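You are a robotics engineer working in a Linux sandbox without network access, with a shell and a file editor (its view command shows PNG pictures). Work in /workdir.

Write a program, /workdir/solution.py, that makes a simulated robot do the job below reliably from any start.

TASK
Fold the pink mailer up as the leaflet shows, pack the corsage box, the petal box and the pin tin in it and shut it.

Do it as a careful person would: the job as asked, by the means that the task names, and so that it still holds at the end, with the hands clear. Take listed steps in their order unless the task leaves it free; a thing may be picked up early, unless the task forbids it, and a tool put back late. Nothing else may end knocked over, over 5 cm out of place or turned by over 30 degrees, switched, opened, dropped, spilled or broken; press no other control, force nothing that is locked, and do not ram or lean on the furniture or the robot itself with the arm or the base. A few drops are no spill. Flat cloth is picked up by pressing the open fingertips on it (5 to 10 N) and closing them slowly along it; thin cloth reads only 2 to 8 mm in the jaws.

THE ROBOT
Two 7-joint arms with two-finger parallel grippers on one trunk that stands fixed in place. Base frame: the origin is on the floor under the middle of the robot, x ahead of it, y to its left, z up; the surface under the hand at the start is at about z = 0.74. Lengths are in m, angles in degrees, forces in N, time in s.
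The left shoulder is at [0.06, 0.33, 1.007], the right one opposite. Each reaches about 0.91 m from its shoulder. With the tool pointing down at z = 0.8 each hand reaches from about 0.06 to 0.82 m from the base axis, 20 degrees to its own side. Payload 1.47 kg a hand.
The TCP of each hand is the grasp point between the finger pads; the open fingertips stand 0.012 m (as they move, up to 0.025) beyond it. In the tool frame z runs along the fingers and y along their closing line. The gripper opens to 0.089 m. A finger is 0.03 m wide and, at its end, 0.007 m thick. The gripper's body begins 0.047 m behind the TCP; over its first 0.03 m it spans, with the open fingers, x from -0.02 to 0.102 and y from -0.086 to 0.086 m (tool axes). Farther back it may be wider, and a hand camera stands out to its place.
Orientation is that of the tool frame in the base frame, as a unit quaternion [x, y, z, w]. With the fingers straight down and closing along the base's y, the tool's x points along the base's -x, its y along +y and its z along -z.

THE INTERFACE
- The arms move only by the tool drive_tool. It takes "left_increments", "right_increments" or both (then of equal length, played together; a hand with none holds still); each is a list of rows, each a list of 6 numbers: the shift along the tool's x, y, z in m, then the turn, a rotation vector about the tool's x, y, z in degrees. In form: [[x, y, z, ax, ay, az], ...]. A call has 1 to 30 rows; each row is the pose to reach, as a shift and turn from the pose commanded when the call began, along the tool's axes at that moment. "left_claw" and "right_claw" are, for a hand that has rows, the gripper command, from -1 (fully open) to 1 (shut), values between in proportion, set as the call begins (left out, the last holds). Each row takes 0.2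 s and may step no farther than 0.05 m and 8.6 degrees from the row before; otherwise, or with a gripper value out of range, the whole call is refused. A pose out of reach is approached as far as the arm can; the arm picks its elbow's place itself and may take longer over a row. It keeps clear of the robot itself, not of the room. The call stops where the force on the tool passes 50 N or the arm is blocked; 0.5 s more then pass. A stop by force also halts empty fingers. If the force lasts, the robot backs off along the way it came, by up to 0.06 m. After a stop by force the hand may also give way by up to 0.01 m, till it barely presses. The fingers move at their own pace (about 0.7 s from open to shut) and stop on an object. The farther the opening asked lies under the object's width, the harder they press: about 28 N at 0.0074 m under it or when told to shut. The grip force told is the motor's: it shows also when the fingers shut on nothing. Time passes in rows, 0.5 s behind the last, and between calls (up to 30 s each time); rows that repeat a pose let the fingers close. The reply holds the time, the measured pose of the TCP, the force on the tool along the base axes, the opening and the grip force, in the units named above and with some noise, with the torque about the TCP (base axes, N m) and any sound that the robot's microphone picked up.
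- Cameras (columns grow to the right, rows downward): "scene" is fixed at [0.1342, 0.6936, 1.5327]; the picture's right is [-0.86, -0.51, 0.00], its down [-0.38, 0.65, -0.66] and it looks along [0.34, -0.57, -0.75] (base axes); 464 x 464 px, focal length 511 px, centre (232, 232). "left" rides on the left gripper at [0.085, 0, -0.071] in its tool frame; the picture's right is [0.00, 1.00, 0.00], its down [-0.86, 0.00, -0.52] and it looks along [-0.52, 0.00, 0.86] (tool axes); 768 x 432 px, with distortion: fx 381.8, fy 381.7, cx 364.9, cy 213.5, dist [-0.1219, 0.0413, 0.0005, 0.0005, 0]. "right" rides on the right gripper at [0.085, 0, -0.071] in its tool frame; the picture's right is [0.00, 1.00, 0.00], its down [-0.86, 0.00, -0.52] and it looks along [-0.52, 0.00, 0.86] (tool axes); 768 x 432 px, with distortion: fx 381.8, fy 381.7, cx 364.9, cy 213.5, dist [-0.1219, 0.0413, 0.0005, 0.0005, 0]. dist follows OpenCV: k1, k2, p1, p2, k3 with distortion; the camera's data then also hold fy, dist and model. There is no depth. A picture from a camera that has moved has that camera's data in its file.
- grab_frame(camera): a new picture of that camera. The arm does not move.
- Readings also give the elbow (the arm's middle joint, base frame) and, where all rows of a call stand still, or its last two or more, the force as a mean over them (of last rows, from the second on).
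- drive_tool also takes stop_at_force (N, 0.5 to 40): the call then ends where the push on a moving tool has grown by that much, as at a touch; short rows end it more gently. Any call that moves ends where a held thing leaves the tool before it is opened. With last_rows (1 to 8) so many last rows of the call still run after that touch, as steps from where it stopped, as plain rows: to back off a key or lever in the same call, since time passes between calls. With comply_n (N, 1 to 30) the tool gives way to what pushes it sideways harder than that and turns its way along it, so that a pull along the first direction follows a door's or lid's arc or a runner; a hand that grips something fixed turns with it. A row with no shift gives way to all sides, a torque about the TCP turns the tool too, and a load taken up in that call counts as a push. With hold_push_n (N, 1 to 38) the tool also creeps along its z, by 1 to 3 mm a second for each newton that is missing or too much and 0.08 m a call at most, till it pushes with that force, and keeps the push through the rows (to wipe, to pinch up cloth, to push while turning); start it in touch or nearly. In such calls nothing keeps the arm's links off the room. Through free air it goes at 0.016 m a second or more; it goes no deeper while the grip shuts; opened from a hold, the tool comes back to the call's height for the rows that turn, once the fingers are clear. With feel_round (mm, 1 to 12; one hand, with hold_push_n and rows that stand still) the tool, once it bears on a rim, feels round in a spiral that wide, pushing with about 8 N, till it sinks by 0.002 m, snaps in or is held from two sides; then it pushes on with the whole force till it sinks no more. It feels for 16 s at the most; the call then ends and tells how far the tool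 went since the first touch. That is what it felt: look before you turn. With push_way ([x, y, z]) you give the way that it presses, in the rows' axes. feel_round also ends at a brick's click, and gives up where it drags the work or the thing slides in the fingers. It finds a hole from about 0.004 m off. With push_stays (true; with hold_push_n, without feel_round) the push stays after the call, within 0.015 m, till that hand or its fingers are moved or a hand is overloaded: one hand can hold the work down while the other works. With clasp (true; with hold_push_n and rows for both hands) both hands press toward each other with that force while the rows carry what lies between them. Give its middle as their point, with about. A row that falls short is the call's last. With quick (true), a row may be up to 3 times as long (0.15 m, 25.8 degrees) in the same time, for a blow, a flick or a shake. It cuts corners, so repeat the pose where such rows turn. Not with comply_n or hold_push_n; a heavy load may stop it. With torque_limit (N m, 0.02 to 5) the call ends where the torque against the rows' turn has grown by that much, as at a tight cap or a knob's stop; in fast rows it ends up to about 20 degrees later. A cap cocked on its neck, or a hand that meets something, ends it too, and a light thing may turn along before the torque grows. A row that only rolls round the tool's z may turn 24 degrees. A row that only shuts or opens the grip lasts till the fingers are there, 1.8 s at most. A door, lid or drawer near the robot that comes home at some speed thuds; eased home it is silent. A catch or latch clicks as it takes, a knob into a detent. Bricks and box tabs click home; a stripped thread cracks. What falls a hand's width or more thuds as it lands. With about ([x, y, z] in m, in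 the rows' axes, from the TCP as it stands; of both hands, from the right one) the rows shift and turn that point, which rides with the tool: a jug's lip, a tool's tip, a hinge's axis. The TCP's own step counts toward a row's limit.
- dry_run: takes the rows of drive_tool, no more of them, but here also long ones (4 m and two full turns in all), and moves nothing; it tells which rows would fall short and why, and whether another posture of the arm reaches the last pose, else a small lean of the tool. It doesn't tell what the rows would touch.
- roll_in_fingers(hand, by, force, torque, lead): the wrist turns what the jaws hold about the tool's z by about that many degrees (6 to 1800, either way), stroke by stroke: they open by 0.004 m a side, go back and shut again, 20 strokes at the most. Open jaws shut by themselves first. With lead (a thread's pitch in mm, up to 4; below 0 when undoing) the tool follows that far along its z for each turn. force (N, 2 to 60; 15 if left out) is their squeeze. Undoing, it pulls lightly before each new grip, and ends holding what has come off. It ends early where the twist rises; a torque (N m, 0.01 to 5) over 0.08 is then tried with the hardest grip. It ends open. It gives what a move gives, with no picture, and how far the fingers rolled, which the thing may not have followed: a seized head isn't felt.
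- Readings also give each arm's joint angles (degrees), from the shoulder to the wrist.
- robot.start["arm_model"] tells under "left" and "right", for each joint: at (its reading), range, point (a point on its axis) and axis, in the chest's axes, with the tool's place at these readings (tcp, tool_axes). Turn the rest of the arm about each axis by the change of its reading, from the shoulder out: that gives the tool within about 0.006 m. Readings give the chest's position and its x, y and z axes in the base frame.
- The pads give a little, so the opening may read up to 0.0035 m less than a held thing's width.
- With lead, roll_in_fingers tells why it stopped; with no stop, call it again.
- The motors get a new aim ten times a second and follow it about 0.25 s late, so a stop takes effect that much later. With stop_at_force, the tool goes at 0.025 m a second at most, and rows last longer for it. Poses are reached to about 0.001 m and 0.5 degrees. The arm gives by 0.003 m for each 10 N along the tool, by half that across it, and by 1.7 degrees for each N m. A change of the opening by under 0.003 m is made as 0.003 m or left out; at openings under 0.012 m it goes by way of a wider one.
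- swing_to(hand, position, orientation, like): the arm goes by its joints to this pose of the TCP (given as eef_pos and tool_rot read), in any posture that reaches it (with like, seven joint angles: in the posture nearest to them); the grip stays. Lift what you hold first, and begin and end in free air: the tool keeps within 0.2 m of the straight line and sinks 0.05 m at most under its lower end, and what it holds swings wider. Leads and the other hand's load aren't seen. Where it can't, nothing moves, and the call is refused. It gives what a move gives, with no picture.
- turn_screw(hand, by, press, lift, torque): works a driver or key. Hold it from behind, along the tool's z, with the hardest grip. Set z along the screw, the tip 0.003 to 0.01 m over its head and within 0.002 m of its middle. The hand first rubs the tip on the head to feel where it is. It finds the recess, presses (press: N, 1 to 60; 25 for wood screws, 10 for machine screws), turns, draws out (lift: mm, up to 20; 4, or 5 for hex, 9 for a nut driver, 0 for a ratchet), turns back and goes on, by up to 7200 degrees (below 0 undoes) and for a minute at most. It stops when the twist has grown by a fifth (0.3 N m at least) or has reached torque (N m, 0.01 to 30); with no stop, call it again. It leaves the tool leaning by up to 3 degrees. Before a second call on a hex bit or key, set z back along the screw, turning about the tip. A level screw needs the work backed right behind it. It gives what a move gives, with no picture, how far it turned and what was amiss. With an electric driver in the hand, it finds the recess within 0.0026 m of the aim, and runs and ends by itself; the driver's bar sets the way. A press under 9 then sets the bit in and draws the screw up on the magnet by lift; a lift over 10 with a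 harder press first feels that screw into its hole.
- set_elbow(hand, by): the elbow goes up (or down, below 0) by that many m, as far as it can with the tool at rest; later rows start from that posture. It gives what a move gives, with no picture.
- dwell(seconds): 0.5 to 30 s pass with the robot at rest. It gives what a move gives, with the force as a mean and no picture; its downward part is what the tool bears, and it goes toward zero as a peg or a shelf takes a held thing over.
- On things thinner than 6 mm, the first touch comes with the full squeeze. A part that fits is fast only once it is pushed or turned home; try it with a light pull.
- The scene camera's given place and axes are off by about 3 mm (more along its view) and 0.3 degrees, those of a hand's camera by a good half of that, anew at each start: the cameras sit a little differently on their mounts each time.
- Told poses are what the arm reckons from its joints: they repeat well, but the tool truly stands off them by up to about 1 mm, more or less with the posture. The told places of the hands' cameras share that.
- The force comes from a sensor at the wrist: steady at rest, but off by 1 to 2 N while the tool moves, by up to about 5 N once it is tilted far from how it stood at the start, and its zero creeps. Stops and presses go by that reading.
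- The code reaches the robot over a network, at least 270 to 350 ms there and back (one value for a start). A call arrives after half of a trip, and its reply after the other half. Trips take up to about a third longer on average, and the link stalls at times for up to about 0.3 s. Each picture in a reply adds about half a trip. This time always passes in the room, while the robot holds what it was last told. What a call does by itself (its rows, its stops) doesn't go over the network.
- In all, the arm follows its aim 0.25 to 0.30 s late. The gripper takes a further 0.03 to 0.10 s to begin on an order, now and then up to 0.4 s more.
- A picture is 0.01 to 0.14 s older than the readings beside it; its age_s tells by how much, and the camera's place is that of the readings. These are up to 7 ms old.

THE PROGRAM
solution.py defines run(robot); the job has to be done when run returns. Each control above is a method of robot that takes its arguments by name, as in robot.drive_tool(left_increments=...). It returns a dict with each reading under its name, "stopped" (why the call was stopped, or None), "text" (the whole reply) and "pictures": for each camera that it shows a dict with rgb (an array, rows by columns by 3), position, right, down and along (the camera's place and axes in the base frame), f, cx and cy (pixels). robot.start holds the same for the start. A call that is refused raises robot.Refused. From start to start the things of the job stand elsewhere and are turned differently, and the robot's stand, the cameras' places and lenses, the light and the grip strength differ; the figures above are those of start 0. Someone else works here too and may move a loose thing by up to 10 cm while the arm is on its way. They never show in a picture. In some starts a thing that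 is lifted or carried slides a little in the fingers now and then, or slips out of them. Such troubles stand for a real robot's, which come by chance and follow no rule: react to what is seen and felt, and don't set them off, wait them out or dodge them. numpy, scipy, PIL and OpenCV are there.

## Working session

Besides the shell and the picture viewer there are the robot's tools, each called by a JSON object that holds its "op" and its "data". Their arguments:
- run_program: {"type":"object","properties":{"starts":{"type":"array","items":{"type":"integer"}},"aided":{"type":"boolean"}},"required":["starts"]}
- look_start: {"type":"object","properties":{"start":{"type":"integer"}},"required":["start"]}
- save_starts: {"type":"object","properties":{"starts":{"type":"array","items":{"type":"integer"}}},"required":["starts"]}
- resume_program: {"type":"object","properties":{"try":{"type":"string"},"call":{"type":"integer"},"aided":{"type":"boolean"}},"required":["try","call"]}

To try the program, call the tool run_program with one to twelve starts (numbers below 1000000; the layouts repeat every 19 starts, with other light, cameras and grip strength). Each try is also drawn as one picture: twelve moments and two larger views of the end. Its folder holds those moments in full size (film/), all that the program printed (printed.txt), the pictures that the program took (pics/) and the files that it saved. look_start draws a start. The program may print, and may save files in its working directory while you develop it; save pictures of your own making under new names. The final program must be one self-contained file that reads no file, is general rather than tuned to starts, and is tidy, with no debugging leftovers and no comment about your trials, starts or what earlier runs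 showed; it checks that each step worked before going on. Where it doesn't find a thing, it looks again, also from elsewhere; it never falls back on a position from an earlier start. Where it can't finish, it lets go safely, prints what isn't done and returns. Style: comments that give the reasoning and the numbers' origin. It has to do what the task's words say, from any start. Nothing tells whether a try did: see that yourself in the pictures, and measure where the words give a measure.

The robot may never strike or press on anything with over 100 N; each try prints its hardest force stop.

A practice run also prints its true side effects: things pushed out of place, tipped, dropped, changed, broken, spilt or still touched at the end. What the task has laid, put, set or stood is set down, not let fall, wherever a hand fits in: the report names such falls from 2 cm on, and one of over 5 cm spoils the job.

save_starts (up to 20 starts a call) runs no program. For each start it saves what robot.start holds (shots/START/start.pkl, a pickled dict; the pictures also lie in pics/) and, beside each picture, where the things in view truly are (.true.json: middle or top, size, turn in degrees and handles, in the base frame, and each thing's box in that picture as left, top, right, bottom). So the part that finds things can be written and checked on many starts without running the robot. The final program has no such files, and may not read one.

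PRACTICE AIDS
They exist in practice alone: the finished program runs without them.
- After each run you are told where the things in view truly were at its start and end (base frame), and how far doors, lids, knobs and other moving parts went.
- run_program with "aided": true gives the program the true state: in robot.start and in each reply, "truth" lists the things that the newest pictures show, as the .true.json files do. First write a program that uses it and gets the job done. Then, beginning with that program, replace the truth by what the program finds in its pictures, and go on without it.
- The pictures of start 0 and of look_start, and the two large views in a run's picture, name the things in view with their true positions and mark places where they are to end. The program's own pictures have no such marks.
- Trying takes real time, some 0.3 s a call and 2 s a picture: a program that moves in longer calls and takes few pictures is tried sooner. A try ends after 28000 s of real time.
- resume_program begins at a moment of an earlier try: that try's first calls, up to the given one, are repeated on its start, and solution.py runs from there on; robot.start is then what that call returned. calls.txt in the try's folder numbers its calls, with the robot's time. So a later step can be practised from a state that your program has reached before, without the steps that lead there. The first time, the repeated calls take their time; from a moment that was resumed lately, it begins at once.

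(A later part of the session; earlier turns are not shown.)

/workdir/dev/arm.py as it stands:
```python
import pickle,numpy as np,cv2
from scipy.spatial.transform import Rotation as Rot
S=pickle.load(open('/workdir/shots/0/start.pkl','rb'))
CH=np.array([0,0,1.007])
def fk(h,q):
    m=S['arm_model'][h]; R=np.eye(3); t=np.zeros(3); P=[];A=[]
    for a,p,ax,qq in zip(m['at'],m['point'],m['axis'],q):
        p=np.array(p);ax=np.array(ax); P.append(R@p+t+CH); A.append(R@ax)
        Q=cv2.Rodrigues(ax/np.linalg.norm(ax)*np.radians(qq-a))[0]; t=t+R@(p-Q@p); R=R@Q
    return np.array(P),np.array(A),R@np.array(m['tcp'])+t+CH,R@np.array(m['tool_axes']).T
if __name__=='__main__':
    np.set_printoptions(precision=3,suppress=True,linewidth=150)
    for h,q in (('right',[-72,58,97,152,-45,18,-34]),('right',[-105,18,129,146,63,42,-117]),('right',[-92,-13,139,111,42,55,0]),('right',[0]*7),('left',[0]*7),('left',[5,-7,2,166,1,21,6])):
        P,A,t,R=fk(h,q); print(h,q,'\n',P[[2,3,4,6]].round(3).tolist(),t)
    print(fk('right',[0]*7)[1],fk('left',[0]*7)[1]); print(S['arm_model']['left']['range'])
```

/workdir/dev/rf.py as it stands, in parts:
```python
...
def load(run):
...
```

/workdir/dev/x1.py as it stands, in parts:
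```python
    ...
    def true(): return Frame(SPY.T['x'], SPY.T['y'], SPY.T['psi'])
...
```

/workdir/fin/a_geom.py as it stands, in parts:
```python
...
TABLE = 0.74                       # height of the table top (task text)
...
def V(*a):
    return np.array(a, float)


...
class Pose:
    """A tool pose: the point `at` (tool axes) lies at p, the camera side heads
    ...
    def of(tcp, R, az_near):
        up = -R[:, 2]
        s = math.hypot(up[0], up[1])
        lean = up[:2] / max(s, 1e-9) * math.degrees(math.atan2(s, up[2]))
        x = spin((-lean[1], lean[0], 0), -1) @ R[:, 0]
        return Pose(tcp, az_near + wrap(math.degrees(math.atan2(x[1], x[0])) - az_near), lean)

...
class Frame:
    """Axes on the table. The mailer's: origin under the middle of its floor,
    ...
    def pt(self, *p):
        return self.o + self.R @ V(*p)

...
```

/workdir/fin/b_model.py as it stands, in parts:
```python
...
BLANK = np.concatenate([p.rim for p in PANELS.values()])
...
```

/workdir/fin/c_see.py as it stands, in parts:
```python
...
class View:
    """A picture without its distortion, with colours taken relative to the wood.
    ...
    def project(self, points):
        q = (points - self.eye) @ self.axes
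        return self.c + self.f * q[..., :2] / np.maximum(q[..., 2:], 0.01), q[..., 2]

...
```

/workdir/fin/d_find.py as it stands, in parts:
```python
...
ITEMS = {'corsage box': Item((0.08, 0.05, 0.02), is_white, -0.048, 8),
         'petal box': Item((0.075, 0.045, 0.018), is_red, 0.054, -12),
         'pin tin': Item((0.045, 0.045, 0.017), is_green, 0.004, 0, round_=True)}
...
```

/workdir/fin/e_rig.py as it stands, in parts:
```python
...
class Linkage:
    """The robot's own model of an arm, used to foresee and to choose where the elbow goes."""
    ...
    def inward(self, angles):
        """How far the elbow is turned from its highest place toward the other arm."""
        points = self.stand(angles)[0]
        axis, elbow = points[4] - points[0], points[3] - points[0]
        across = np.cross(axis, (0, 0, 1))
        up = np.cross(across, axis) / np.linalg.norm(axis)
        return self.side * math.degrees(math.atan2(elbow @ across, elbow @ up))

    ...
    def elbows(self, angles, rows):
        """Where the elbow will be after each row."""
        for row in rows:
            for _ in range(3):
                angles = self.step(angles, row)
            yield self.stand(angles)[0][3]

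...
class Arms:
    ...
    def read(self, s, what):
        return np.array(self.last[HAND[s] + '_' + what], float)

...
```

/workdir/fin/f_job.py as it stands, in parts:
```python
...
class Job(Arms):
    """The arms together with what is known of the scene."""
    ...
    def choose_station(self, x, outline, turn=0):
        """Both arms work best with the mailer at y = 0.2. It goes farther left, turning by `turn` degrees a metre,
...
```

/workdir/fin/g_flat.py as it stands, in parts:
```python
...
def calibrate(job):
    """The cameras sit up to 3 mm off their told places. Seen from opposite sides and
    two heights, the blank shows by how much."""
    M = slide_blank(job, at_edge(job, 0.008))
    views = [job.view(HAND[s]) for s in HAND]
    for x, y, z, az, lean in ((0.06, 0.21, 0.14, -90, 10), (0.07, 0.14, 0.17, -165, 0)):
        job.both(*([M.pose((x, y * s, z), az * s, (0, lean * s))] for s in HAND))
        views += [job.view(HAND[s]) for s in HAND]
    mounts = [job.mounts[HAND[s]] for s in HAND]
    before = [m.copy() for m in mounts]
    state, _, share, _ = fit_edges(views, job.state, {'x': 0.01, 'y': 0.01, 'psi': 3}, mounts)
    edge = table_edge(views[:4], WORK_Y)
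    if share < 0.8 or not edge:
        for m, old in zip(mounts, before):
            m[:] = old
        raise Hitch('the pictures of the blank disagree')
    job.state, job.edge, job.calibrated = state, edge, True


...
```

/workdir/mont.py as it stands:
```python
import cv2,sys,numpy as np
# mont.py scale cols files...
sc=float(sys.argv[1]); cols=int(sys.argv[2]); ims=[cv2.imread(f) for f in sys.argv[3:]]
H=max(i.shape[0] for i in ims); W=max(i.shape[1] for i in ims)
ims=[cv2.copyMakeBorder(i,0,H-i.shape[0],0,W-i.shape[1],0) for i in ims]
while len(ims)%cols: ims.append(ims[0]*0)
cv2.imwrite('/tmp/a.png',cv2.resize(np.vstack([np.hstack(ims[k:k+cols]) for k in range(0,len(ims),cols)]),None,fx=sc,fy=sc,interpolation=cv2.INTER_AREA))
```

{"op": "run_program", "data": {"starts": [13,3], "aided": true}}

```text
start 13: the program ran to its end; ended at 74 s after 41 calls; force stops 0; side effects: none; picture: runs/055_start13/film.png
truly, at the start (base frame, m): pink mailer middle [0.403, 0.238, 0.741], turned -34.0 degrees; corsage box middle [0.507, -0.215, 0.756], turned -137.0 degrees; pink mailer inside top [0.405, 0.241, 0.743], turned -34.0 degrees; petal box middle [0.448, -0.153, 0.755], turned -137.0 degrees; pin tin middle [0.39, -0.091, 0.754], turned -137.0 degrees; order board middle [0.448, -0.153, 0.743], turned -137.0 degrees; pink mailer back wall middle [0.455, 0.315, 0.741], turned to -0.0 degrees (shut 90.0, open 0.0); pink mailer front wall middle [0.351, 0.161, 0.741], turned to 0.0 degrees (shut 90.0, open 0.0); pink mailer left outer wall middle [0.291, 0.314, 0.741], turned to 0.0 degrees (shut 90.0, open 0.0); pink mailer left back ear middle [0.349, 0.385, 0.741], turned to 0.0 degrees (shut 90.0, open 0.0); pink mailer left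 front ear middle [0.246, 0.233, 0.741], turned to -0.0 degrees (shut 90.0, open 0.0); pink mailer left wall top middle [0.263, 0.333, 0.741], turned to 0.0 degrees (shut 90.0, open 0.0); pink mailer right outer wall middle [0.515, 0.162, 0.741], turned to 0.0 degrees (shut 90.0, open 0.0); pink mailer right front ear middle [0.457, 0.09, 0.741], turned to -0.0 degrees (shut 90.0, open 0.0); pink mailer right back ear middle [0.56, 0.242, 0.741], turned to 0.0 degrees (shut 90.0, open 0.0); pink mailer left inner wall middle [0.234, 0.352, 0.741], turned to 0.0 degrees (shut 90.0, open 0.0)
truly, at the end (base frame, m): pink mailer middle [0.345, 0.233, 0.742], turned -90.0 degrees; corsage box middle [0.507, -0.215, 0.756], turned -137.0 degrees; pink mailer inside top [0.349, 0.233, 0.743], turned -90.0 degrees; petal box middle [0.448, -0.153, 0.755], turned -137.0 degrees; pin tin middle [0.39, -0.091, 0.754], turned -137.0 degrees; pink mailer left back ear middle [0.438, 0.36, 0.742], turned to 0.1 degrees (shut 90.0, open 0.0); pink mailer right back ear middle [0.435, 0.105, 0.742], turned to 0.1 degrees (shut 90.0, open 0.0); pink mailer left outer wall middle [0.346, 0.368, 0.742], turned to -0.0 degrees (shut 90.0, open 0.0); pink mailer right outer wall middle [0.344, 0.098, 0.742], turned to -0.0 degrees (shut 90.0, open 0.0); pink mailer left wall top middle [0.346, 0.403, 0.742], turned to 0.5 degrees (shut 90.0, open 0.0); pink mailer right wall top middle [0.343, 0.063, 0.742], turned to 0.5 degrees (shut 90.0, open 0.0); pink mailer right inner wall middle [0.343, 0.029, 0.742], turned to -0.0 degrees (shut 90.0, open 0.0); pink mailer left inner wall middle [0.347, 0.437, 0.742], turned to -0.0 degrees (shut 90.0, open 0.0); pink mailer left lid wing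 middle [0.531, 0.347, 0.742], turned to 0.1 degrees (shut 90.0, open 0.0); pink mailer right lid wing middle [0.529, 0.116, 0.742], turned to 0.1 degrees (shut 90.0, open 0.0); pink mailer back wall middle [0.438, 0.232, 0.742], turned to -0.0 degrees (shut 90.0, open 0.0)
truly, parts that move: pink mailer back wall turns from 90 (shut) to 0 (open) degrees: -0 at the start, -0 to -0 on the way, -0 at the end; pink mailer front wall turns from 90 (shut) to 0 (open) degrees: 0 at the start, 0 to 0.1 on the way, 0.1 at the end; pink mailer left outer wall turns from 90 (shut) to 0 (open) degrees: 0 at the start, 0 to 0 on the way, -0 at the end; pink mailer left back ear turns from 90 (shut) to 0 (open) degrees: 0 at the start, 0 to 0.1 on the way, 0.1 at the end; pink mailer left front ear turns from 90 (shut) to 0 (open) degrees: -0 at the start, -0 to 0.1 on the way, 0.1 at the end; pink mailer left wall top turns from 90 (shut) to 0 (open) degrees: 0 at the start, 0 to 0.5 on the way, 0.5 at the end; pink mailer right outer wall turns from 90 (shut) to 0 (open) degrees: 0 at the start, 0 to 0 on the way, -0 at the end; pink mailer right front ear turns from 90 (shut) to 0 (open) degrees: -0 at the start, -0 to -0 on the way, 0 at the end
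== survey #0 t=0
fit #8 q=0.61 n=210 err -2.4 -2.8 -0.2
== calibrate #8 t=13
fit #11 q=0.61 n=209 err -2.0 -2.8 -0.1
fit #17 q=0.73 n=242 err -0.4 -1.4 0.6
fit #23 q=0.80 n=287 err -1.6 -2.1 0.3
fit #29 q=0.82 n=292 err -1.3 -1.4 -0.4
  mounts [-1.9  0.   0.5  0.  -0.1 -0.1] [ 1.3 -0.3  0.8 -0.   0.1 -0.1] edge [0.2095 0.2   ] 0.3 err [-0.0012, -0.0004, -0.3057]
== lift_front #37 t=65
Stopped: stop for the test. Not done: folding the mailer, packing, shutting the mailer.

start 3: the program ran to its end; ended at 74 s after 42 calls; force stops 0; side effects: none; picture: runs/055_start3/film.png
truly, at the start (base frame, m): pink mailer middle [0.479, 0.035, 0.741], turned -137.0 degrees; corsage box middle [0.331, -0.241, 0.756], turned 68.0 degrees; pink mailer inside top [0.481, 0.032, 0.743], turned -137.0 degrees; petal box middle [0.41, -0.272, 0.755], turned 68.0 degrees; pin tin middle [0.489, -0.303, 0.754], turned 68.0 degrees; pink mailer front wall middle [0.415, 0.102, 0.741], turned to 0.0 degrees (shut 90.0, open 0.0); pink mailer back wall middle [0.543, -0.033, 0.741], turned to -0.0 degrees (shut 90.0, open 0.0); pink mailer right outer wall middle [0.381, -0.058, 0.741], turned to 0.0 degrees (shut 90.0, open 0.0); pink mailer right front ear middle [0.323, 0.014, 0.741], turned to -0.0 degrees (shut 90.0, open 0.0); pink mailer right back ear middle [0.449, -0.119, 0.741], turned to 0.0 degrees (shut 90.0, open 0.0); pink mailer right wall top middle [0.355, -0.082, 0.741], turned to 0.0 degrees (shut 90.0, open 0.0); pink mailer left outer wall middle [0.577, 0.128, 0.741], turned to 0.0 degrees (shut 90.0, open 0.0); order board middle [0.41, -0.272, 0.743], turned 68.0 degrees; pink mailer left front ear middle [0.508, 0.189, 0.741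], turned to -0.0 degrees (shut 90.0, open 0.0); pink mailer left back ear middle [0.634, 0.056, 0.741], turned to 0.0 degrees (shut 90.0, open 0.0); pink mailer right inner wall middle [0.331, -0.106, 0.741], turned to 0.0 degrees (shut 90.0, open 0.0)
truly, at the end (base frame, m): pink mailer middle [0.394, 0.203, 0.742], turned -90.0 degrees; corsage box middle [0.331, -0.241, 0.756], turned 68.0 degrees; pink mailer inside top [0.398, 0.203, 0.743], turned -90.0 degrees; petal box middle [0.41, -0.272, 0.755], turned 68.0 degrees; pin tin middle [0.489, -0.303, 0.754], turned 68.0 degrees; pink mailer right back ear middle [0.484, 0.075, 0.742], turned to 0.0 degrees (shut 90.0, open 0.0); pink mailer left back ear middle [0.486, 0.33, 0.742], turned to 0.1 degrees (shut 90.0, open 0.0); pink mailer left outer wall middle [0.395, 0.338, 0.741], turned to -0.0 degrees (shut 90.0, open 0.0); pink mailer right outer wall middle [0.393, 0.068, 0.741], turned to -0.0 degrees (shut 90.0, open 0.0); pink mailer right wall top middle [0.392, 0.033, 0.742], turned to 0.5 degrees (shut 90.0, open 0.0); pink mailer left wall top middle [0.395, 0.373, 0.742], turned to 0.6 degrees (shut 90.0, open 0.0); pink mailer right inner wall middle [0.392, -0.001, 0.742], turned to -0.0 degrees (shut 90.0, open 0.0); pink mailer left inner wall middle [0.395, 0.407, 0.742], turned to 0.0 degrees (shut 90.0, open 0.0); pink mailer right lid wing middle [0.578, 0.086, 0.742], turned to 0.0 degrees (shut 90.0, open 0.0); pink mailer left lid wing middle [0.58, 0.317, 0.742], turned to 0.0 degrees (shut 90.0, open 0.0); pink mailer back wall middle [0.487, 0.202, 0.741], turned to 0.0 degrees (shut 90.0, open 0.0)
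truly, parts that move: pink mailer front wall turns from 90 (shut) to 0 (open) degrees: 0 at the start, 0 to 0.1 on the way, 0.1 at the end; pink mailer back wall turns from 90 (shut) to 0 (open) degrees: -0 at the start, -0 to -0 on the way, 0 at the end; pink mailer right outer wall turns from 90 (shut) to 0 (open) degrees: 0 at the start, 0 to 0 on the way, -0 at the end; pink mailer right front ear turns from 90 (shut) to 0 (open) degrees: -0 at the start, -0 to -0 on the way, 0 at the end; pink mailer right back ear turns from 90 (shut) to 0 (open) degrees: 0 at the start, 0 to 0 on the way, 0 at the end; pink mailer right wall top turns from 90 (shut) to 0 (open) degrees: 0 at the start, 0 to 0.5 on the way, 0.5 at the end; pink mailer left outer wall turns from 90 (shut) to 0 (open) degrees: 0 at the start, 0 to 0 on the way, -0 at the end; pink mailer left front ear turns from 90 (shut) to 0 (open) degrees: -0 at the start, -0 to 0.1 on the way, 0.1 at the end
== survey #0 t=0
fit #8 q=0.98 n=313 err -1.2 -1.7 0.6
== calibrate #8 t=12
fit #11 q=0.98 n=315 err -1.4 -1.8 0.6
fit #18 q=0.89 n=309 err -1.0 -1.5 0.4
fit #24 q=0.89 n=314 err -0.3 -1.6 0.4
fit #30 q=0.87 n=318 err -1.1 -2.0 -0.4
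  mounts [-1.1 -0.2  1.2  0.   0.1 -0.3] [ 0.1  0.6  1.1  0.2  0.  -0.3] edge [0.2596 0.2   ] 0.3 err [-0.0007, -0.0013, -0.1433]
== lift_front #38 t=66
Stopped: stop for the test. Not done: folding the mailer, packing, shutting the mailer.
```

```bash
cd /workdir; cat > /tmp/p1.py <<'EOF'
import pickle,glob,sys
src=''.join(open(f).read() for f in sorted(glob.glob('fin/*.py')))
exec(src)
st=pickle.load(open('shots/0/start.pkl','rb'))
L=Linkage(st['arm_model']['right'],-1)
for run in sorted(glob.glob('runs/05[12]_*')):
    C=pickle.load(open(run+'/log.pkl','rb'))['calls']
    for (n0,_,_,r0),(n,name,kw,r) in zip(C,C[1:]):
        if name!='drive_tool' or 'right_increments' not in kw: continue
        p=np.array(r0['right_eef_pos']);R=Rot.from_quat(r0['right_tool_rot']).as_matrix()
        rows=kw['right_increments']
        m=re.search(r'row (\d+)',r['stopped'] or '')
        if m: rows=rows[:int(m.group(1))]
        rows=[Pose.of(p+R@V(*x[:3]),R@Rot.from_rotvec(x[3:],degrees=True).as_matrix(),0) for x in rows]
        q=np.array(r0['right_joint angles'],float); e=list(L.elbows(q,rows))
        d=np.linalg.norm(e[-1]-r['right_elbow'])
        if d>0.05 or r['right_elbow'][1]<-0.36: print(run[5:],n,len(rows),'d %.0f'%(d*1e3),'ey %.0f->%.0f pred %.0f'%(1e3*r0['right_elbow'][1],1e3*r['right_elbow'][1],1e3*e[-1][1]),np.round(q).astype(int),np.round(r['right_joint angles']).astype(int), 'in %.0f->%.0f'%(L.inward(q),L.inward(np.array(r['right_joint angles'],float))))
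EOF
python /tmp/p1.py | awk '$5>50' | cut -c1-170
```

```text
051_start0 38 15 d 51 ey -163->-197 pred -219 [-62 -27 146 132 -84  34  68] [-92 -17 159 130  32  22 -51] in 15->6
051_start0 49 16 d 431 ey -205->-193 pred -141 [ -55  -28   68  142   88   78 -125] [ 34  33  43 122 -89  48  50] in 28->-22
051_start0 156 21 d 107 ey -122->-34 pred -45 [-124  -67  126   83  101   94 -170] [ -74  -94   90  100  103   70 -143] in 48->93
051_start0 159 6 d 99 ey -39->-76 pred -56 [ -74  -79   87  122  117   85 -166] [ -55  -68   93  114   69   69 -134] in 81->69
051_start8 32 22 d 59 ey -130->-144 pred -122 [ -99  -36  145   83   21   68 -121] [-45 -43 118 125 -47  -4  40] in 20->37
051_start8 37 14 d 189 ey -128->-137 pred -266 [-50 -45 122 120 -66  -3  59] [-48 -43 121 121 -66  -2  59] in 37->35
051_start8 38 7 d 103 ey -137->-137 pred -194 [-48 -43 121 121 -66  -2  59] [-48 -43 121 121 -66  -2  59] in 35->35
051_start8 42 7 d 211 ey -137->-137 pred -281 [-48 -43 121 121 -66  -2  59] [-48 -43 121 121 -66  -2  59] in 35->35
051_start8 46 14 d 198 ey -137->-137 pred -272 [-48 -43 121 121 -66  -2  59] [-48 -43 121 121 -66  -2  59] in 35->35
051_start8 47 7 d 114 ey -137->-137 pred -204 [-48 -43 121 121 -66  -2  59] [-48 -43 121 121 -66  -2  59] in 35->35
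052_start13 39 14 d 199 ey -267->-94 pred -237 [ 150   17 -128  139   82   62 -118] [ 92  50 -73  78  48  86  22] in 15->52
052_start13 55 14 d 199 ey -269->-94 pred -238 [ 151   17 -130  139   81   63 -118] [ 90  50 -73  77  48  86  22] in 14->52
052_start13 77 22 d 203 ey -166->-184 pred -181 [  94   27  -52  103   24   62 -131] [ 99  20 -18 133 -79  28  60] in 22->6
052_start13 94 16 d 402 ey -204->-172 pred -128 [ -53  -27   72  140   91   73 -123] [ 42  34  35 117 -86  46  47] in 28->-19
052_start13 103 11 d 178 ey -211->-429 pred -288 [ 37  24  39 117 -72  45  32] [-63  30 103 142  10  22 -66] in -15->-31
052_start13 196 21 d 76 ey -114->-33 pred -41 [-122  -68  124   82  104   93 -168] [ -75  -90   94   95   98   65 -140] in 50->88
052_start13 199 6 d 67 ey -46->-72 pred -57 [ -73  -74   90  119  114   78 -166] [ -57  -69   94  110   68   70 -131] in 75->70
052_start4 50 15 d 55 ey -87->-144 pred -179 [-54 -60 124 132  24 -13 -25] [-100  -32  149  110   44   37  -70] in 49->16
052_start4 59 16 d 161 ey -176->-88 pred -83 [ -82  -30   89  129   90   82 -125] [-62 -53 127 119  44   9 -48] in 32->40
052_start4 151 21 d 96 ey -116->-34 pred -44 [-122  -65  125   88  102   92 -170] [ -73  -92   92  100  100   67 -140] in 48->90
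052_start4 154 6 d 83 ey -44->-77 pred -59 [ -71  -77   88  123  115   80 -165] [ -55  -68   93  113   68   69 -130] in 78->69
052_start6 31 22 d 134 ey -134->-148 pred -140 [ -98  -36  135   87   28   68 -132] [-63 -32 135 127 -64  13  48] in 26->22
052_start6 38 15 d 77 ey -128->-159 pred -197 [-55 -41 129 124 -73  18  60] [-96 -26 158 117  35  29 -54] in 31->10
052_start6 47 16 d 379 ey -205->-203 pred -111 [ -53  -26   77  138   94   69 -121] [ 46  22  35 115 -65  48  32] in 27->-12
052_start6 48 6 d 84 ey -203->-204 pred -147 [ 46  22  35 115 -65  48  32] [ 46  21  35 115 -65  48  32] in -12->-12
052_start6 49 6 d 84 ey -204->-204 pred -147 [ 46  21  35 115 -65  48  32] [ 46  22  35 115 -65  48  32] in -12->-12
052_start6 50 6 d 84 ey -204->-204 pred -147 [ 46  22  35 115 -65  48  32] [ 46  22  35 115 -65  48  32] in -12->-12
052_start6 68 16 d 84 ey -318->-199 pred -136 [  19   -8   11  137   77   48 -115] [ 64  18  15 116 -58  42  29] in 2->-5
052_start6 69 6 d 84 ey -199->-199 pred -135 [ 64  18  15 116 -58  42  29] [ 64  18  15 116 -58  42  29] in -5->-5
052_start6 85 16 d 85 ey -318->-199 pred -135 [  20   -8    9  137   77   48 -115] [ 65  18  13 116 -57  41  28] in 1->-4
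052_start6 86 6 d 84 ey -199->-199 pred -134 [ 65  18  13 116 -57  41  28] [ 65  18  13 116 -57  41  28] in -4->-4
052_start6 87 6 d 84 ey -199->-199 pred -134 [ 65  18  13 116 -57  41  28] [ 65  18  13 116 -57  41  28] in -4->-4
052_start6 90 9 d 53 ey -199->-211 pred -247 [ 65  18  13 116 -57  41  28] [ 55  17  26 117 -58  45  29] in -4->-7
052_start6 105 16 d 87 ey -314->-201 pred -137 [  13   -9   17  138   78   49 -115] [ 59  18  20 116 -59  43  29] in 3->-6
052_start6 106 6 d 84 ey -201->-200 pred -138 [ 59  18  20 116 -59  43  29] [ 60  18  20 116 -59  43  29] in -6->-6
052_start6 107 6 d 84 ey -200->-200 pred -138 [ 60  18  20 116 -59  43  29] [ 60  18  20 116 -59  43  29] in -6->-6
052_start6 110 9 d 61 ey -200->-201 pred -248 [ 60  18  20 116 -59  43  29] [ 60  18  20 116 -59  43  29] in -6->-6
052_start6 111 9 d 60 ey -201->-217 pred -248 [ 60  18  20 116 -59  43  29] [ 44  18  39 117 -61  49  30] in -6->-12
052_start8 31 22 d 170 ey -163->-177 pred -177 [ -86  -28  128  102   24   62 -130] [-64 -24 144 133 -73  22  57] in 22->14
052_start8 38 15 d 60 ey -155->-187 pred -213 [-58 -31 141 130 -80  30  67] [-91 -19 159 128  34  22 -51] in 19->7
052_start8 47 16 d 369 ey -192->-195 pred -96 [ -57  -28   84  134   97   68 -119] [ 50  23  28 110 -55  44  22] in 29->-11
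052_start8 65 16 d 92 ey -302->-192 pred -124 [   2   -6   32  135   80   47 -114] [ 56  22  21 110 -52  42  21] in 4->-8
052_start8 79 16 d 94 ey -305->-194 pred -122 [   7   -6   27  134   79   46 -113] [ 58  21  19 111 -50  41  18] in 3->-7
052_start8 93 16 d 92 ey -304->-192 pred -122 [   6   -6   28  134   79   46 -113] [ 58  21  19 111 -51  42  19] in 3->-7
```

```bash
cd /workdir; cat > /tmp/p2.py <<'EOF'
import json,glob
for k in range(19):
    T={}
    for f in glob.glob(f'shots/{k}/pics/*.true.json'):
        d=json.load(open(f)); d=d if isinstance(d,list) else d.get('things',d)
        for t in d: T[t['name']]=t
    print(k,[(n,[round(v,2) for v in t.get('centre',t.get('top',[]))],t.get('size'),t.get('yaw')) for n,t in T.items() if not n.startswith('pink') and n not in('corsage box','petal box','pin tin','order board')])
EOF
python /tmp/p2.py | cut -c1-260; cat /tmp/s4.py; sed -n 1,200p dev/mock.py | head -90
```

```text
0 []
1 []
2 []
3 []
4 []
5 []
6 []
7 []
8 []
9 []
10 []
11 []
12 []
13 []
14 []
15 []
16 []
17 []
18 []
import sys; sys.argv=['m','8','-lib']
exec(open('/workdir/dev/mock.py').read())
def near(ql,qr):
    a,b=chain('left',V(*ql)),chain('right',V(*qr))
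    pole=np.linspace((0.06,0.33,0.7),(0.06,0.33,1.007),8); a=np.r_[a,pole]
    d=np.linalg.norm(a[:,None]-b,axis=2); i,j=np.unravel_index(d.argmin(),d.shape); return round(d.min()*1000),i/8,j/8,a[i].round(2),b[j].round(2)
for r_ in '051_start8 052_start6 052_start8'.split():
    seen=[]
    for n,name,kw,rep in pickle.load(open(f'runs/{r_}/log.pkl','rb'))['calls']:
        if 'would meet' in rep['text'] and n<66:
            print(r_,n,re.search(r'would meet ([^;]*)',rep['text']).group(1),*near(rep['left_joint angles'],rep['right_joint angles']), fk('right',V(*rep['right_joint angles']))[0][[3,4,6]].round(2).tolist())
for r_ in '051_start0 052_start4 052_start13'.split():
    L=sorted((near(rep['left_joint angles'],rep['right_joint angles']),n) for n,name,kw,rep in pickle.load(open(f'runs/{r_}/log.pkl','rb'))['calls'] if 1) if 0 else sorted(((near(rep['left_joint angles'],rep['right_joint angles']),n) for n,name,kw,rep in pickle.load(open(f'runs/{r_}/log.pkl','rb'))['calls']),key=lambda k:k[0][0])
    print(r_,*[(n,*k[:3]) for k,n in L[:6]])
# elbow prediction
L=pickle.load(open('runs/052_start13/log.pkl','rb'))['calls']; c={n:(kw,rep) for n,_,kw,rep in L}
rep=c[102][1]; lk=Linkage(pickle.load(open('shots/13/start.pkl','rb'))['arm_model']['right'],-1)
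P=Pose.of(V(*rep['right_eef_pos']),Rot.from_quat(rep['right_tool_rot']).as_matrix(),90)
rows=[Pose.of(P.tcp+P.R@V(*r[:3]),P.R@Rot.from_rotvec(r[3:],degrees=True).as_matrix(),90) for r in c[103][0]['right_increments']]
print([round(e[1],3) for e in lk.elbows(V(*rep['right_joint angles']),rows)])
"""Kinematic stand-in with least-norm joints: mock.py START EDGE [-v]"""
import glob,pickle,numpy as np,sys,json,traceback
sys.path.insert(0,'/workdir/dev')
from arm import fk
exec(''.join(open(f).read() for f in sorted(glob.glob('/workdir/fin/*.py'))))
K=int(sys.argv[1]); EDGE=json.load(open('/workdir/dev/edges.json'))[K] or 0.21; VERB='-v' in sys.argv
def jac(h,q):
    P,A,t,R=fk(h,q); return np.r_[np.cross(A,t-P).T,A.T],t,R,P,A
def solve(h,q,tt,RR,n=3):
    for _ in range(n):
        J,t,R,P,A=jac(h,q); e=np.r_[tt-t,Rot.from_matrix(RR@R.T).as_rotvec()]; W=np.ones(7)
        for _ in range(2):
            d=W*np.degrees(J.T@np.linalg.solve((J*W)@J.T+2e-5*np.eye(6),e))
            W=np.where((d*q>0)&(np.arange(7)%2==0),np.clip((172-abs(q))/25,0.002,1)**2,1)
        q=q+d*min(1,15/(abs(d).max()+1e-9))
    return q,np.linalg.norm(e[:3])
def swivel(P):
    u=P[4]-P[0]; u/=np.linalg.norm(u); e=P[3]-P[0]; e-=u*(e@u); z=V(0,0,1)-u*u[2]
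    return math.degrees(math.atan2(np.cross(z,e)@u,z@e))
def chain(h,q):
    P,A,t,R=fk(h,q); pts=[P[0],P[3],P[4],P[6],t-0.06*R[:,2]]
    return np.concatenate([np.linspace(a,b,8) for a,b in zip(pts,pts[1:])])
class R:
    class Refused(Exception): pass
    def __init__(s,k):
        s.start=pickle.load(open(f'/workdir/shots/{k}/start.pkl','rb')); s.l=dict(s.start); s.n=s.rows=s.pics=s.extra=0
        s.q={h:V(*s.l[h+'_joint angles']) for h in ('left','right')}; s.reset()
    def reset(s): s.st={}
    def note(s,k,v,f=min): s.st[k]=f(s.st.get(k,v),v); s.call[k]=f(s.call.get(k,v),v)
    def watch(s,h,err=0):
        q=s.q[h]; P,A,t,Rm=fk(h,q); c=h[0]
        s.note(c+'.sw',abs(swivel(P)),max); s.note(c+'.j4',q[3],max); s.note(c+'.j4min',q[3]); s.note(c+'.odd',abs(q[[0,2,4]]).max(),max);s.note(c+'.j7',abs(q[6]),max); s.note(c+'.j6',q[5])
        s.note(c+'.ey',1000*abs(P[2:5,1]).max(),max); s.note(c+'.ez',1000*P[3:5,2].min()); s.note(c+'.err',1000*err,max)
        s.l[h+'_joint angles']=q.tolist(); s.l[h+'_elbow']=P[3].tolist()
    def out(s,name):
        s.n+=1
        if VERB:
            fr=[x for x in traceback.extract_stack() if x.name not in ('f','call','play','go','both','<module>','<lambda>','grip','release','out','drive_tool','swing_to','set_elbow','rows_clear_of_wall')][-1]
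            print('   ',s.n,name,fr.name,fr.lineno,*[np.round(s.q[h]).astype(int).tolist() for h in s.q],show(s.call))
        return dict(s.l,stopped=None,text='heard: click, click' if name=='d' and s.touch==18 else '')
    def drive_tool(s,stop_at_force=None,**kw):
        s.call={}; s.touch=stop_at_force; hs=[h for h in s.q if h+'_increments' in kw]; n=len(kw[hs[0]+'_increments']); assert 1<=n<=30
        st={h:(V(*s.l[h+'_eef_pos']),Rot.from_quat(s.l[h+'_tool_rot'])) for h in hs}; prev={h:np.zeros(6) for h in hs}
        for i in range(n):
            for h in hs:
                r=V(*kw[h+'_increments'][i]); p,Q=st[h]
                assert np.linalg.norm(r[:3]-prev[h][:3])<=0.05 and np.degrees((Rot.from_rotvec(prev[h][3:],degrees=True).inv()*Rot.from_rotvec(r[3:],degrees=True)).magnitude())<=8.6,(h,r,prev)
                prev[h]=r; s.l[h+'_eef_pos']=p+Q.apply(r[:3]); T=Q*Rot.from_rotvec(r[3:],degrees=True); s.l[h+'_tool_rot']=T.as_quat()
                q0=s.q[h]; s.q[h],e=solve(h,q0,s.l[h+'_eef_pos'],T.as_matrix(),4); s.watch(h,e); s.note(h[0]+'.dq',abs(s.q[h]-q0).max(),max)
            a,b=(chain(h,s.q[h]) for h in s.q); s.note('gap',1000*np.linalg.norm(a[:,None]-b,axis=2).min())
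        for h in hs:
            if h+'_claw' in kw:
                w=(1-kw[h+'_claw'])/2*0.0889; names=[f.name for f in traceback.extract_stack()]
                s.l[h+'_opening']=max(w,0.002) if 'pack' not in names and 'fold_wing' not in names or 'pinch' in names else w+0.008 if 'pack' in names else max(w,0.006)
        s.rows+=n; return s.out('d')
    def swing_to(s,hand,position,orientation,like):
        s.call={}; s.extra+=1; s.l[hand+'_eef_pos']=position; s.l[hand+'_tool_rot']=orientation
        s.q[hand],e=solve(hand,V(*like),V(*position),Rot.from_quat(orientation).as_matrix(),60); s.watch(hand,e); return s.out('SWING')
    def set_elbow(s,hand,by):
        s.call={}; s.extra+=1; q=s.q[hand]; z0=fk(hand,q)[0][3,2]
        for _ in range(200):
            J,t,Rm,P,A=jac(hand,q); n=np.linalg.svd(J)[2][-1]; g=np.r_[np.cross(A[:3],P[3]-P[:3])[:,2],np.zeros(4)]@n
            q2=solve(hand,q+1.5*n*np.sign(g*by),V(*s.l[hand+'_eef_pos']),Rot.from_quat(s.l[hand+'_tool_rot']).as_matrix())[0]; z=fk(hand,q2)[0][3,2]
            if (z-P[3,2])*by<=0 or abs(z-z0)>abs(by) or abs(q2[[0,2,4,6]]).max()>172: break
            q=q2
        s.q[hand]=q; s.watch(hand); return s.out('ELBOW')
    def dwell(s,**kw): s.call={}; return s.out('w')
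    def grab_frame(s,camera): s.pics+=1; return dict(s.l)
LIM={'sw':45,'j4':160,'j4min':-45,'odd':168,'j7':165,'j6':-1,'ey':430,'ez':-900,'err':1,'dq':20,'gap':-130}
def show(st): return ' '.join('%s=%.0f'%(k,v) for k,v in st.items() if (v>LIM[k.split('.')[-1]] if LIM[k.split('.')[-1]]>0 else v<-LIM[k.split('.')[-1]]) and not k=='l.ey')
TR={t['name']:t for f in glob.glob(f'/workdir/shots/{K}/pics/*.true.json') for t in (lambda d:d if isinstance(d,list) else d.get('things',d))(json.load(open(f)))}
def st(n): t=TR[n]; c=t.get('centre',t.get('middle')); return dict(x=c[0],y=c[1],psi=wrap(t['yaw']+90),match=1,whole=True,near=True)
Job.view=lambda s,c,r=None: (r or s.robot.grab_frame(camera=c))
def fit(self,views,expect=None,sweeps=None): self.state.update(expect or {}); return True
Job.fit=fit
def table_edge(v,y): return Frame(EDGE,y,0)
def fit_edges(v,s,sp,m=()): return (s,{},1,100)
def search_mailer(v,s): return s or {k:st('pink mailer')[k] for k in ('x','y','psi')}
def note_things(job,v):
    if CUR[0]: p=job.box.pt(0,ITEMS[CUR[0]].y,0); job.things[CUR[0]]=dict(x=p[0],y=p[1],psi=job.box.psi); DONE[CUR[0]]=job.things[CUR[0]]; job.things.update(DONE)
    else: job.things.update({n:st(n) for n in ITEMS})
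CUR=[0]; DONE={}
def find_item(v,i): return st(CUR[0])
def pack(job,n,_p=pack): CUR[0]=n; _p(job,n)
def tr(fn):
    def f(job,*a):
        n,rows=r.n,r.rows; r.reset(); fn(job,*a); print('%-14s %3d %3d'%(fn.__name__[:11]+str(a[0])[:2] if a else fn.__name__,r.n-n,r.rows-rows),show(r.st))
    return f
for n in 'survey calibrate lift_front crease_front fold_back fold_ears raise_side square_back roll_side pack fold_lid_parts shut_lid'.split(): globals()[n]=tr(globals()[n])
if '-auto' in sys.argv:
```

```bash
cd /workdir; sed -n 90,120p dev/mock.py; cat /tmp/s2.py | head -20; python mont.py 0.62 5 $(for k in 1 2 6 7 8 10 13 14 15 16; do ls shots/$k/pics/*scene.png; done)
```

```text
if '-auto' in sys.argv:
    _play=Arms.play
    def play(self,paths,*a,**k):
        for s in paths:
            if abs(swivel(fk(HAND[s],r.q[HAND[s]])[0]))>12: self.call('set_elbow',hand=HAND[s],by=0.3)
        return _play(self,paths,*a,**k)
    Arms.play=play
for a in sys.argv:
    if a.startswith('in='): INWARD[1],INWARD[-1]=eval(a[3:])
for a in sys.argv:
    if a.startswith('x:'): exec(a[2:])
def one(fn,x,y,psi,inw,*a,state={}):
    global r
    r=R(K); job=Job(r); job.state=dict(x=x,y=y,psi=psi,front=87,back=86,lid=-8); job.state.update(state); INWARD[1],INWARD[-1]=inw
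    job.things={}; job.station=job.box; job.edge=Frame(EDGE,y,0)
    for s in HAND: job.aim[s]=watch_pose(job.box,s); job.swing(s,job.aim[s])
    print((x,y,psi,inw),end=' ')
    try: fn(job,*a)
    except Exception as e: print('EXC',repr(e))
if __name__=='__main__' and '-lib' not in sys.argv:
    r=R(K); run(r); print(r.n,'calls',r.rows,'rows',r.pics,'pics',r.extra,'extra')
import sys; sys.argv=['m','8','-lib']
exec(open('/workdir/dev/mock.py').read())
LIM['sw']=10; LIM['j6']=-60; LIM['gap']=-200
_u=Arms.unwind
def uw(self,s,inward=None): _u(self,s,None if inward is None else I)
Arms.unwind=uw
_n=R.note
def note(s,k,v,f=min):
    if k=='gap' and v<s.st.get(k,1e9):
        a,b=(chain(h,s.q[h]) for h in s.q); d=np.linalg.norm(a[:,None]-b,axis=2); i,j=np.unravel_index(d.argmin(),d.shape); s.w=(i/8,j/8,a[i].round(2),b[j].round(2))
    _n(s,k,v,f)
R.note=note
for y in (0.2,0.26,0.32):
  for I,ri in ((45,40),(45,10),(38,40),(38,10)):
      print(I,end=' '); one(roll_side,0.48,y,0,(0,ri),1); print('     ',r.w)
```

View /tmp/a.png

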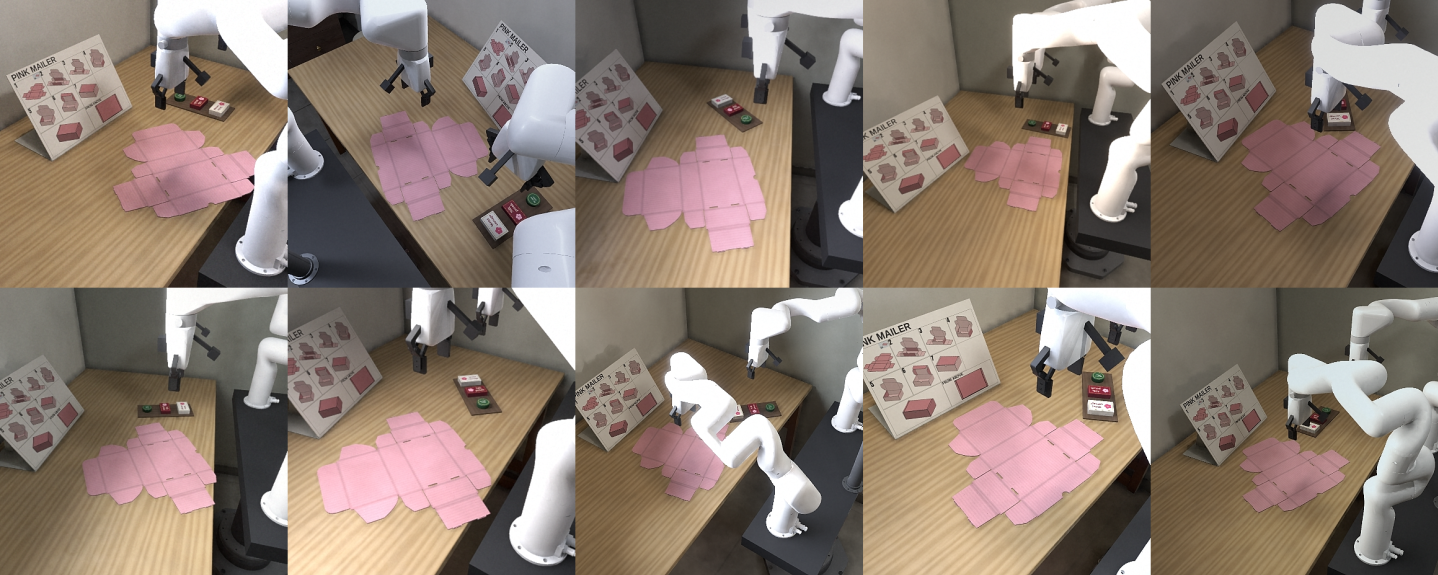

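```bash
cd /workdir; cat > /tmp/p3.py <<'EOF'
import pickle,glob,sys,json
exec(''.join(open(f).read() for f in sorted(glob.glob('fin/*.py'))))
E=json.load(open('dev/edges.json'))
ims=[]
for k in range(19):
    st=pickle.load(open(f'shots/{k}/start.pkl','rb')); v=View(st['pictures']['scene'],np.zeros(6))
    xs=np.arange(0.95,0.15,-0.003); ys=np.arange(0.6,-0.25,-0.003); Y,X=np.meshgrid(ys,xs)
    uv,d=v.project(np.stack([X,Y,np.full(X.shape,TABLE)],-1)); im=cv2.remap(v.rgb,uv[...,0].astype('f'),uv[...,1].astype('f'),1)
    TR={t['name']:t for f in glob.glob(f'shots/{k}/pics/*.true.json') for t in (lambda d:d if isinstance(d,list) else d.get('things',d))(json.load(open(f)))}
    class J: things={n:dict(x=TR[n]['centre'][0],y=TR[n]['centre'][1],psi=0) for n in ITEMS if n in TR}; box=Frame(2,2,0)
    S=Job.choose_station(J,max(0.4,(E[k] or .21)+0.138),BLANK)
    for p in BLANK: q=S.pt(*p,0); cv2.circle(im,(int((0.6-q[1])/0.003),int((0.95-q[0])/0.003)),0,(0,0,255),-1)
    cv2.putText(im,'%d %.2f %.2f'%(k,*S.o[:2]),(2,260),0,0.5,(255,255,0),1); ims.append(im)
ims.append(ims[0]*0)
cv2.imwrite('/tmp/a.png',np.vstack([np.hstack(ims[i:i+5]) for i in range(0,20,5)])[...,::-1])
EOF
python /tmp/p3.py
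```

```text
(no output)
```

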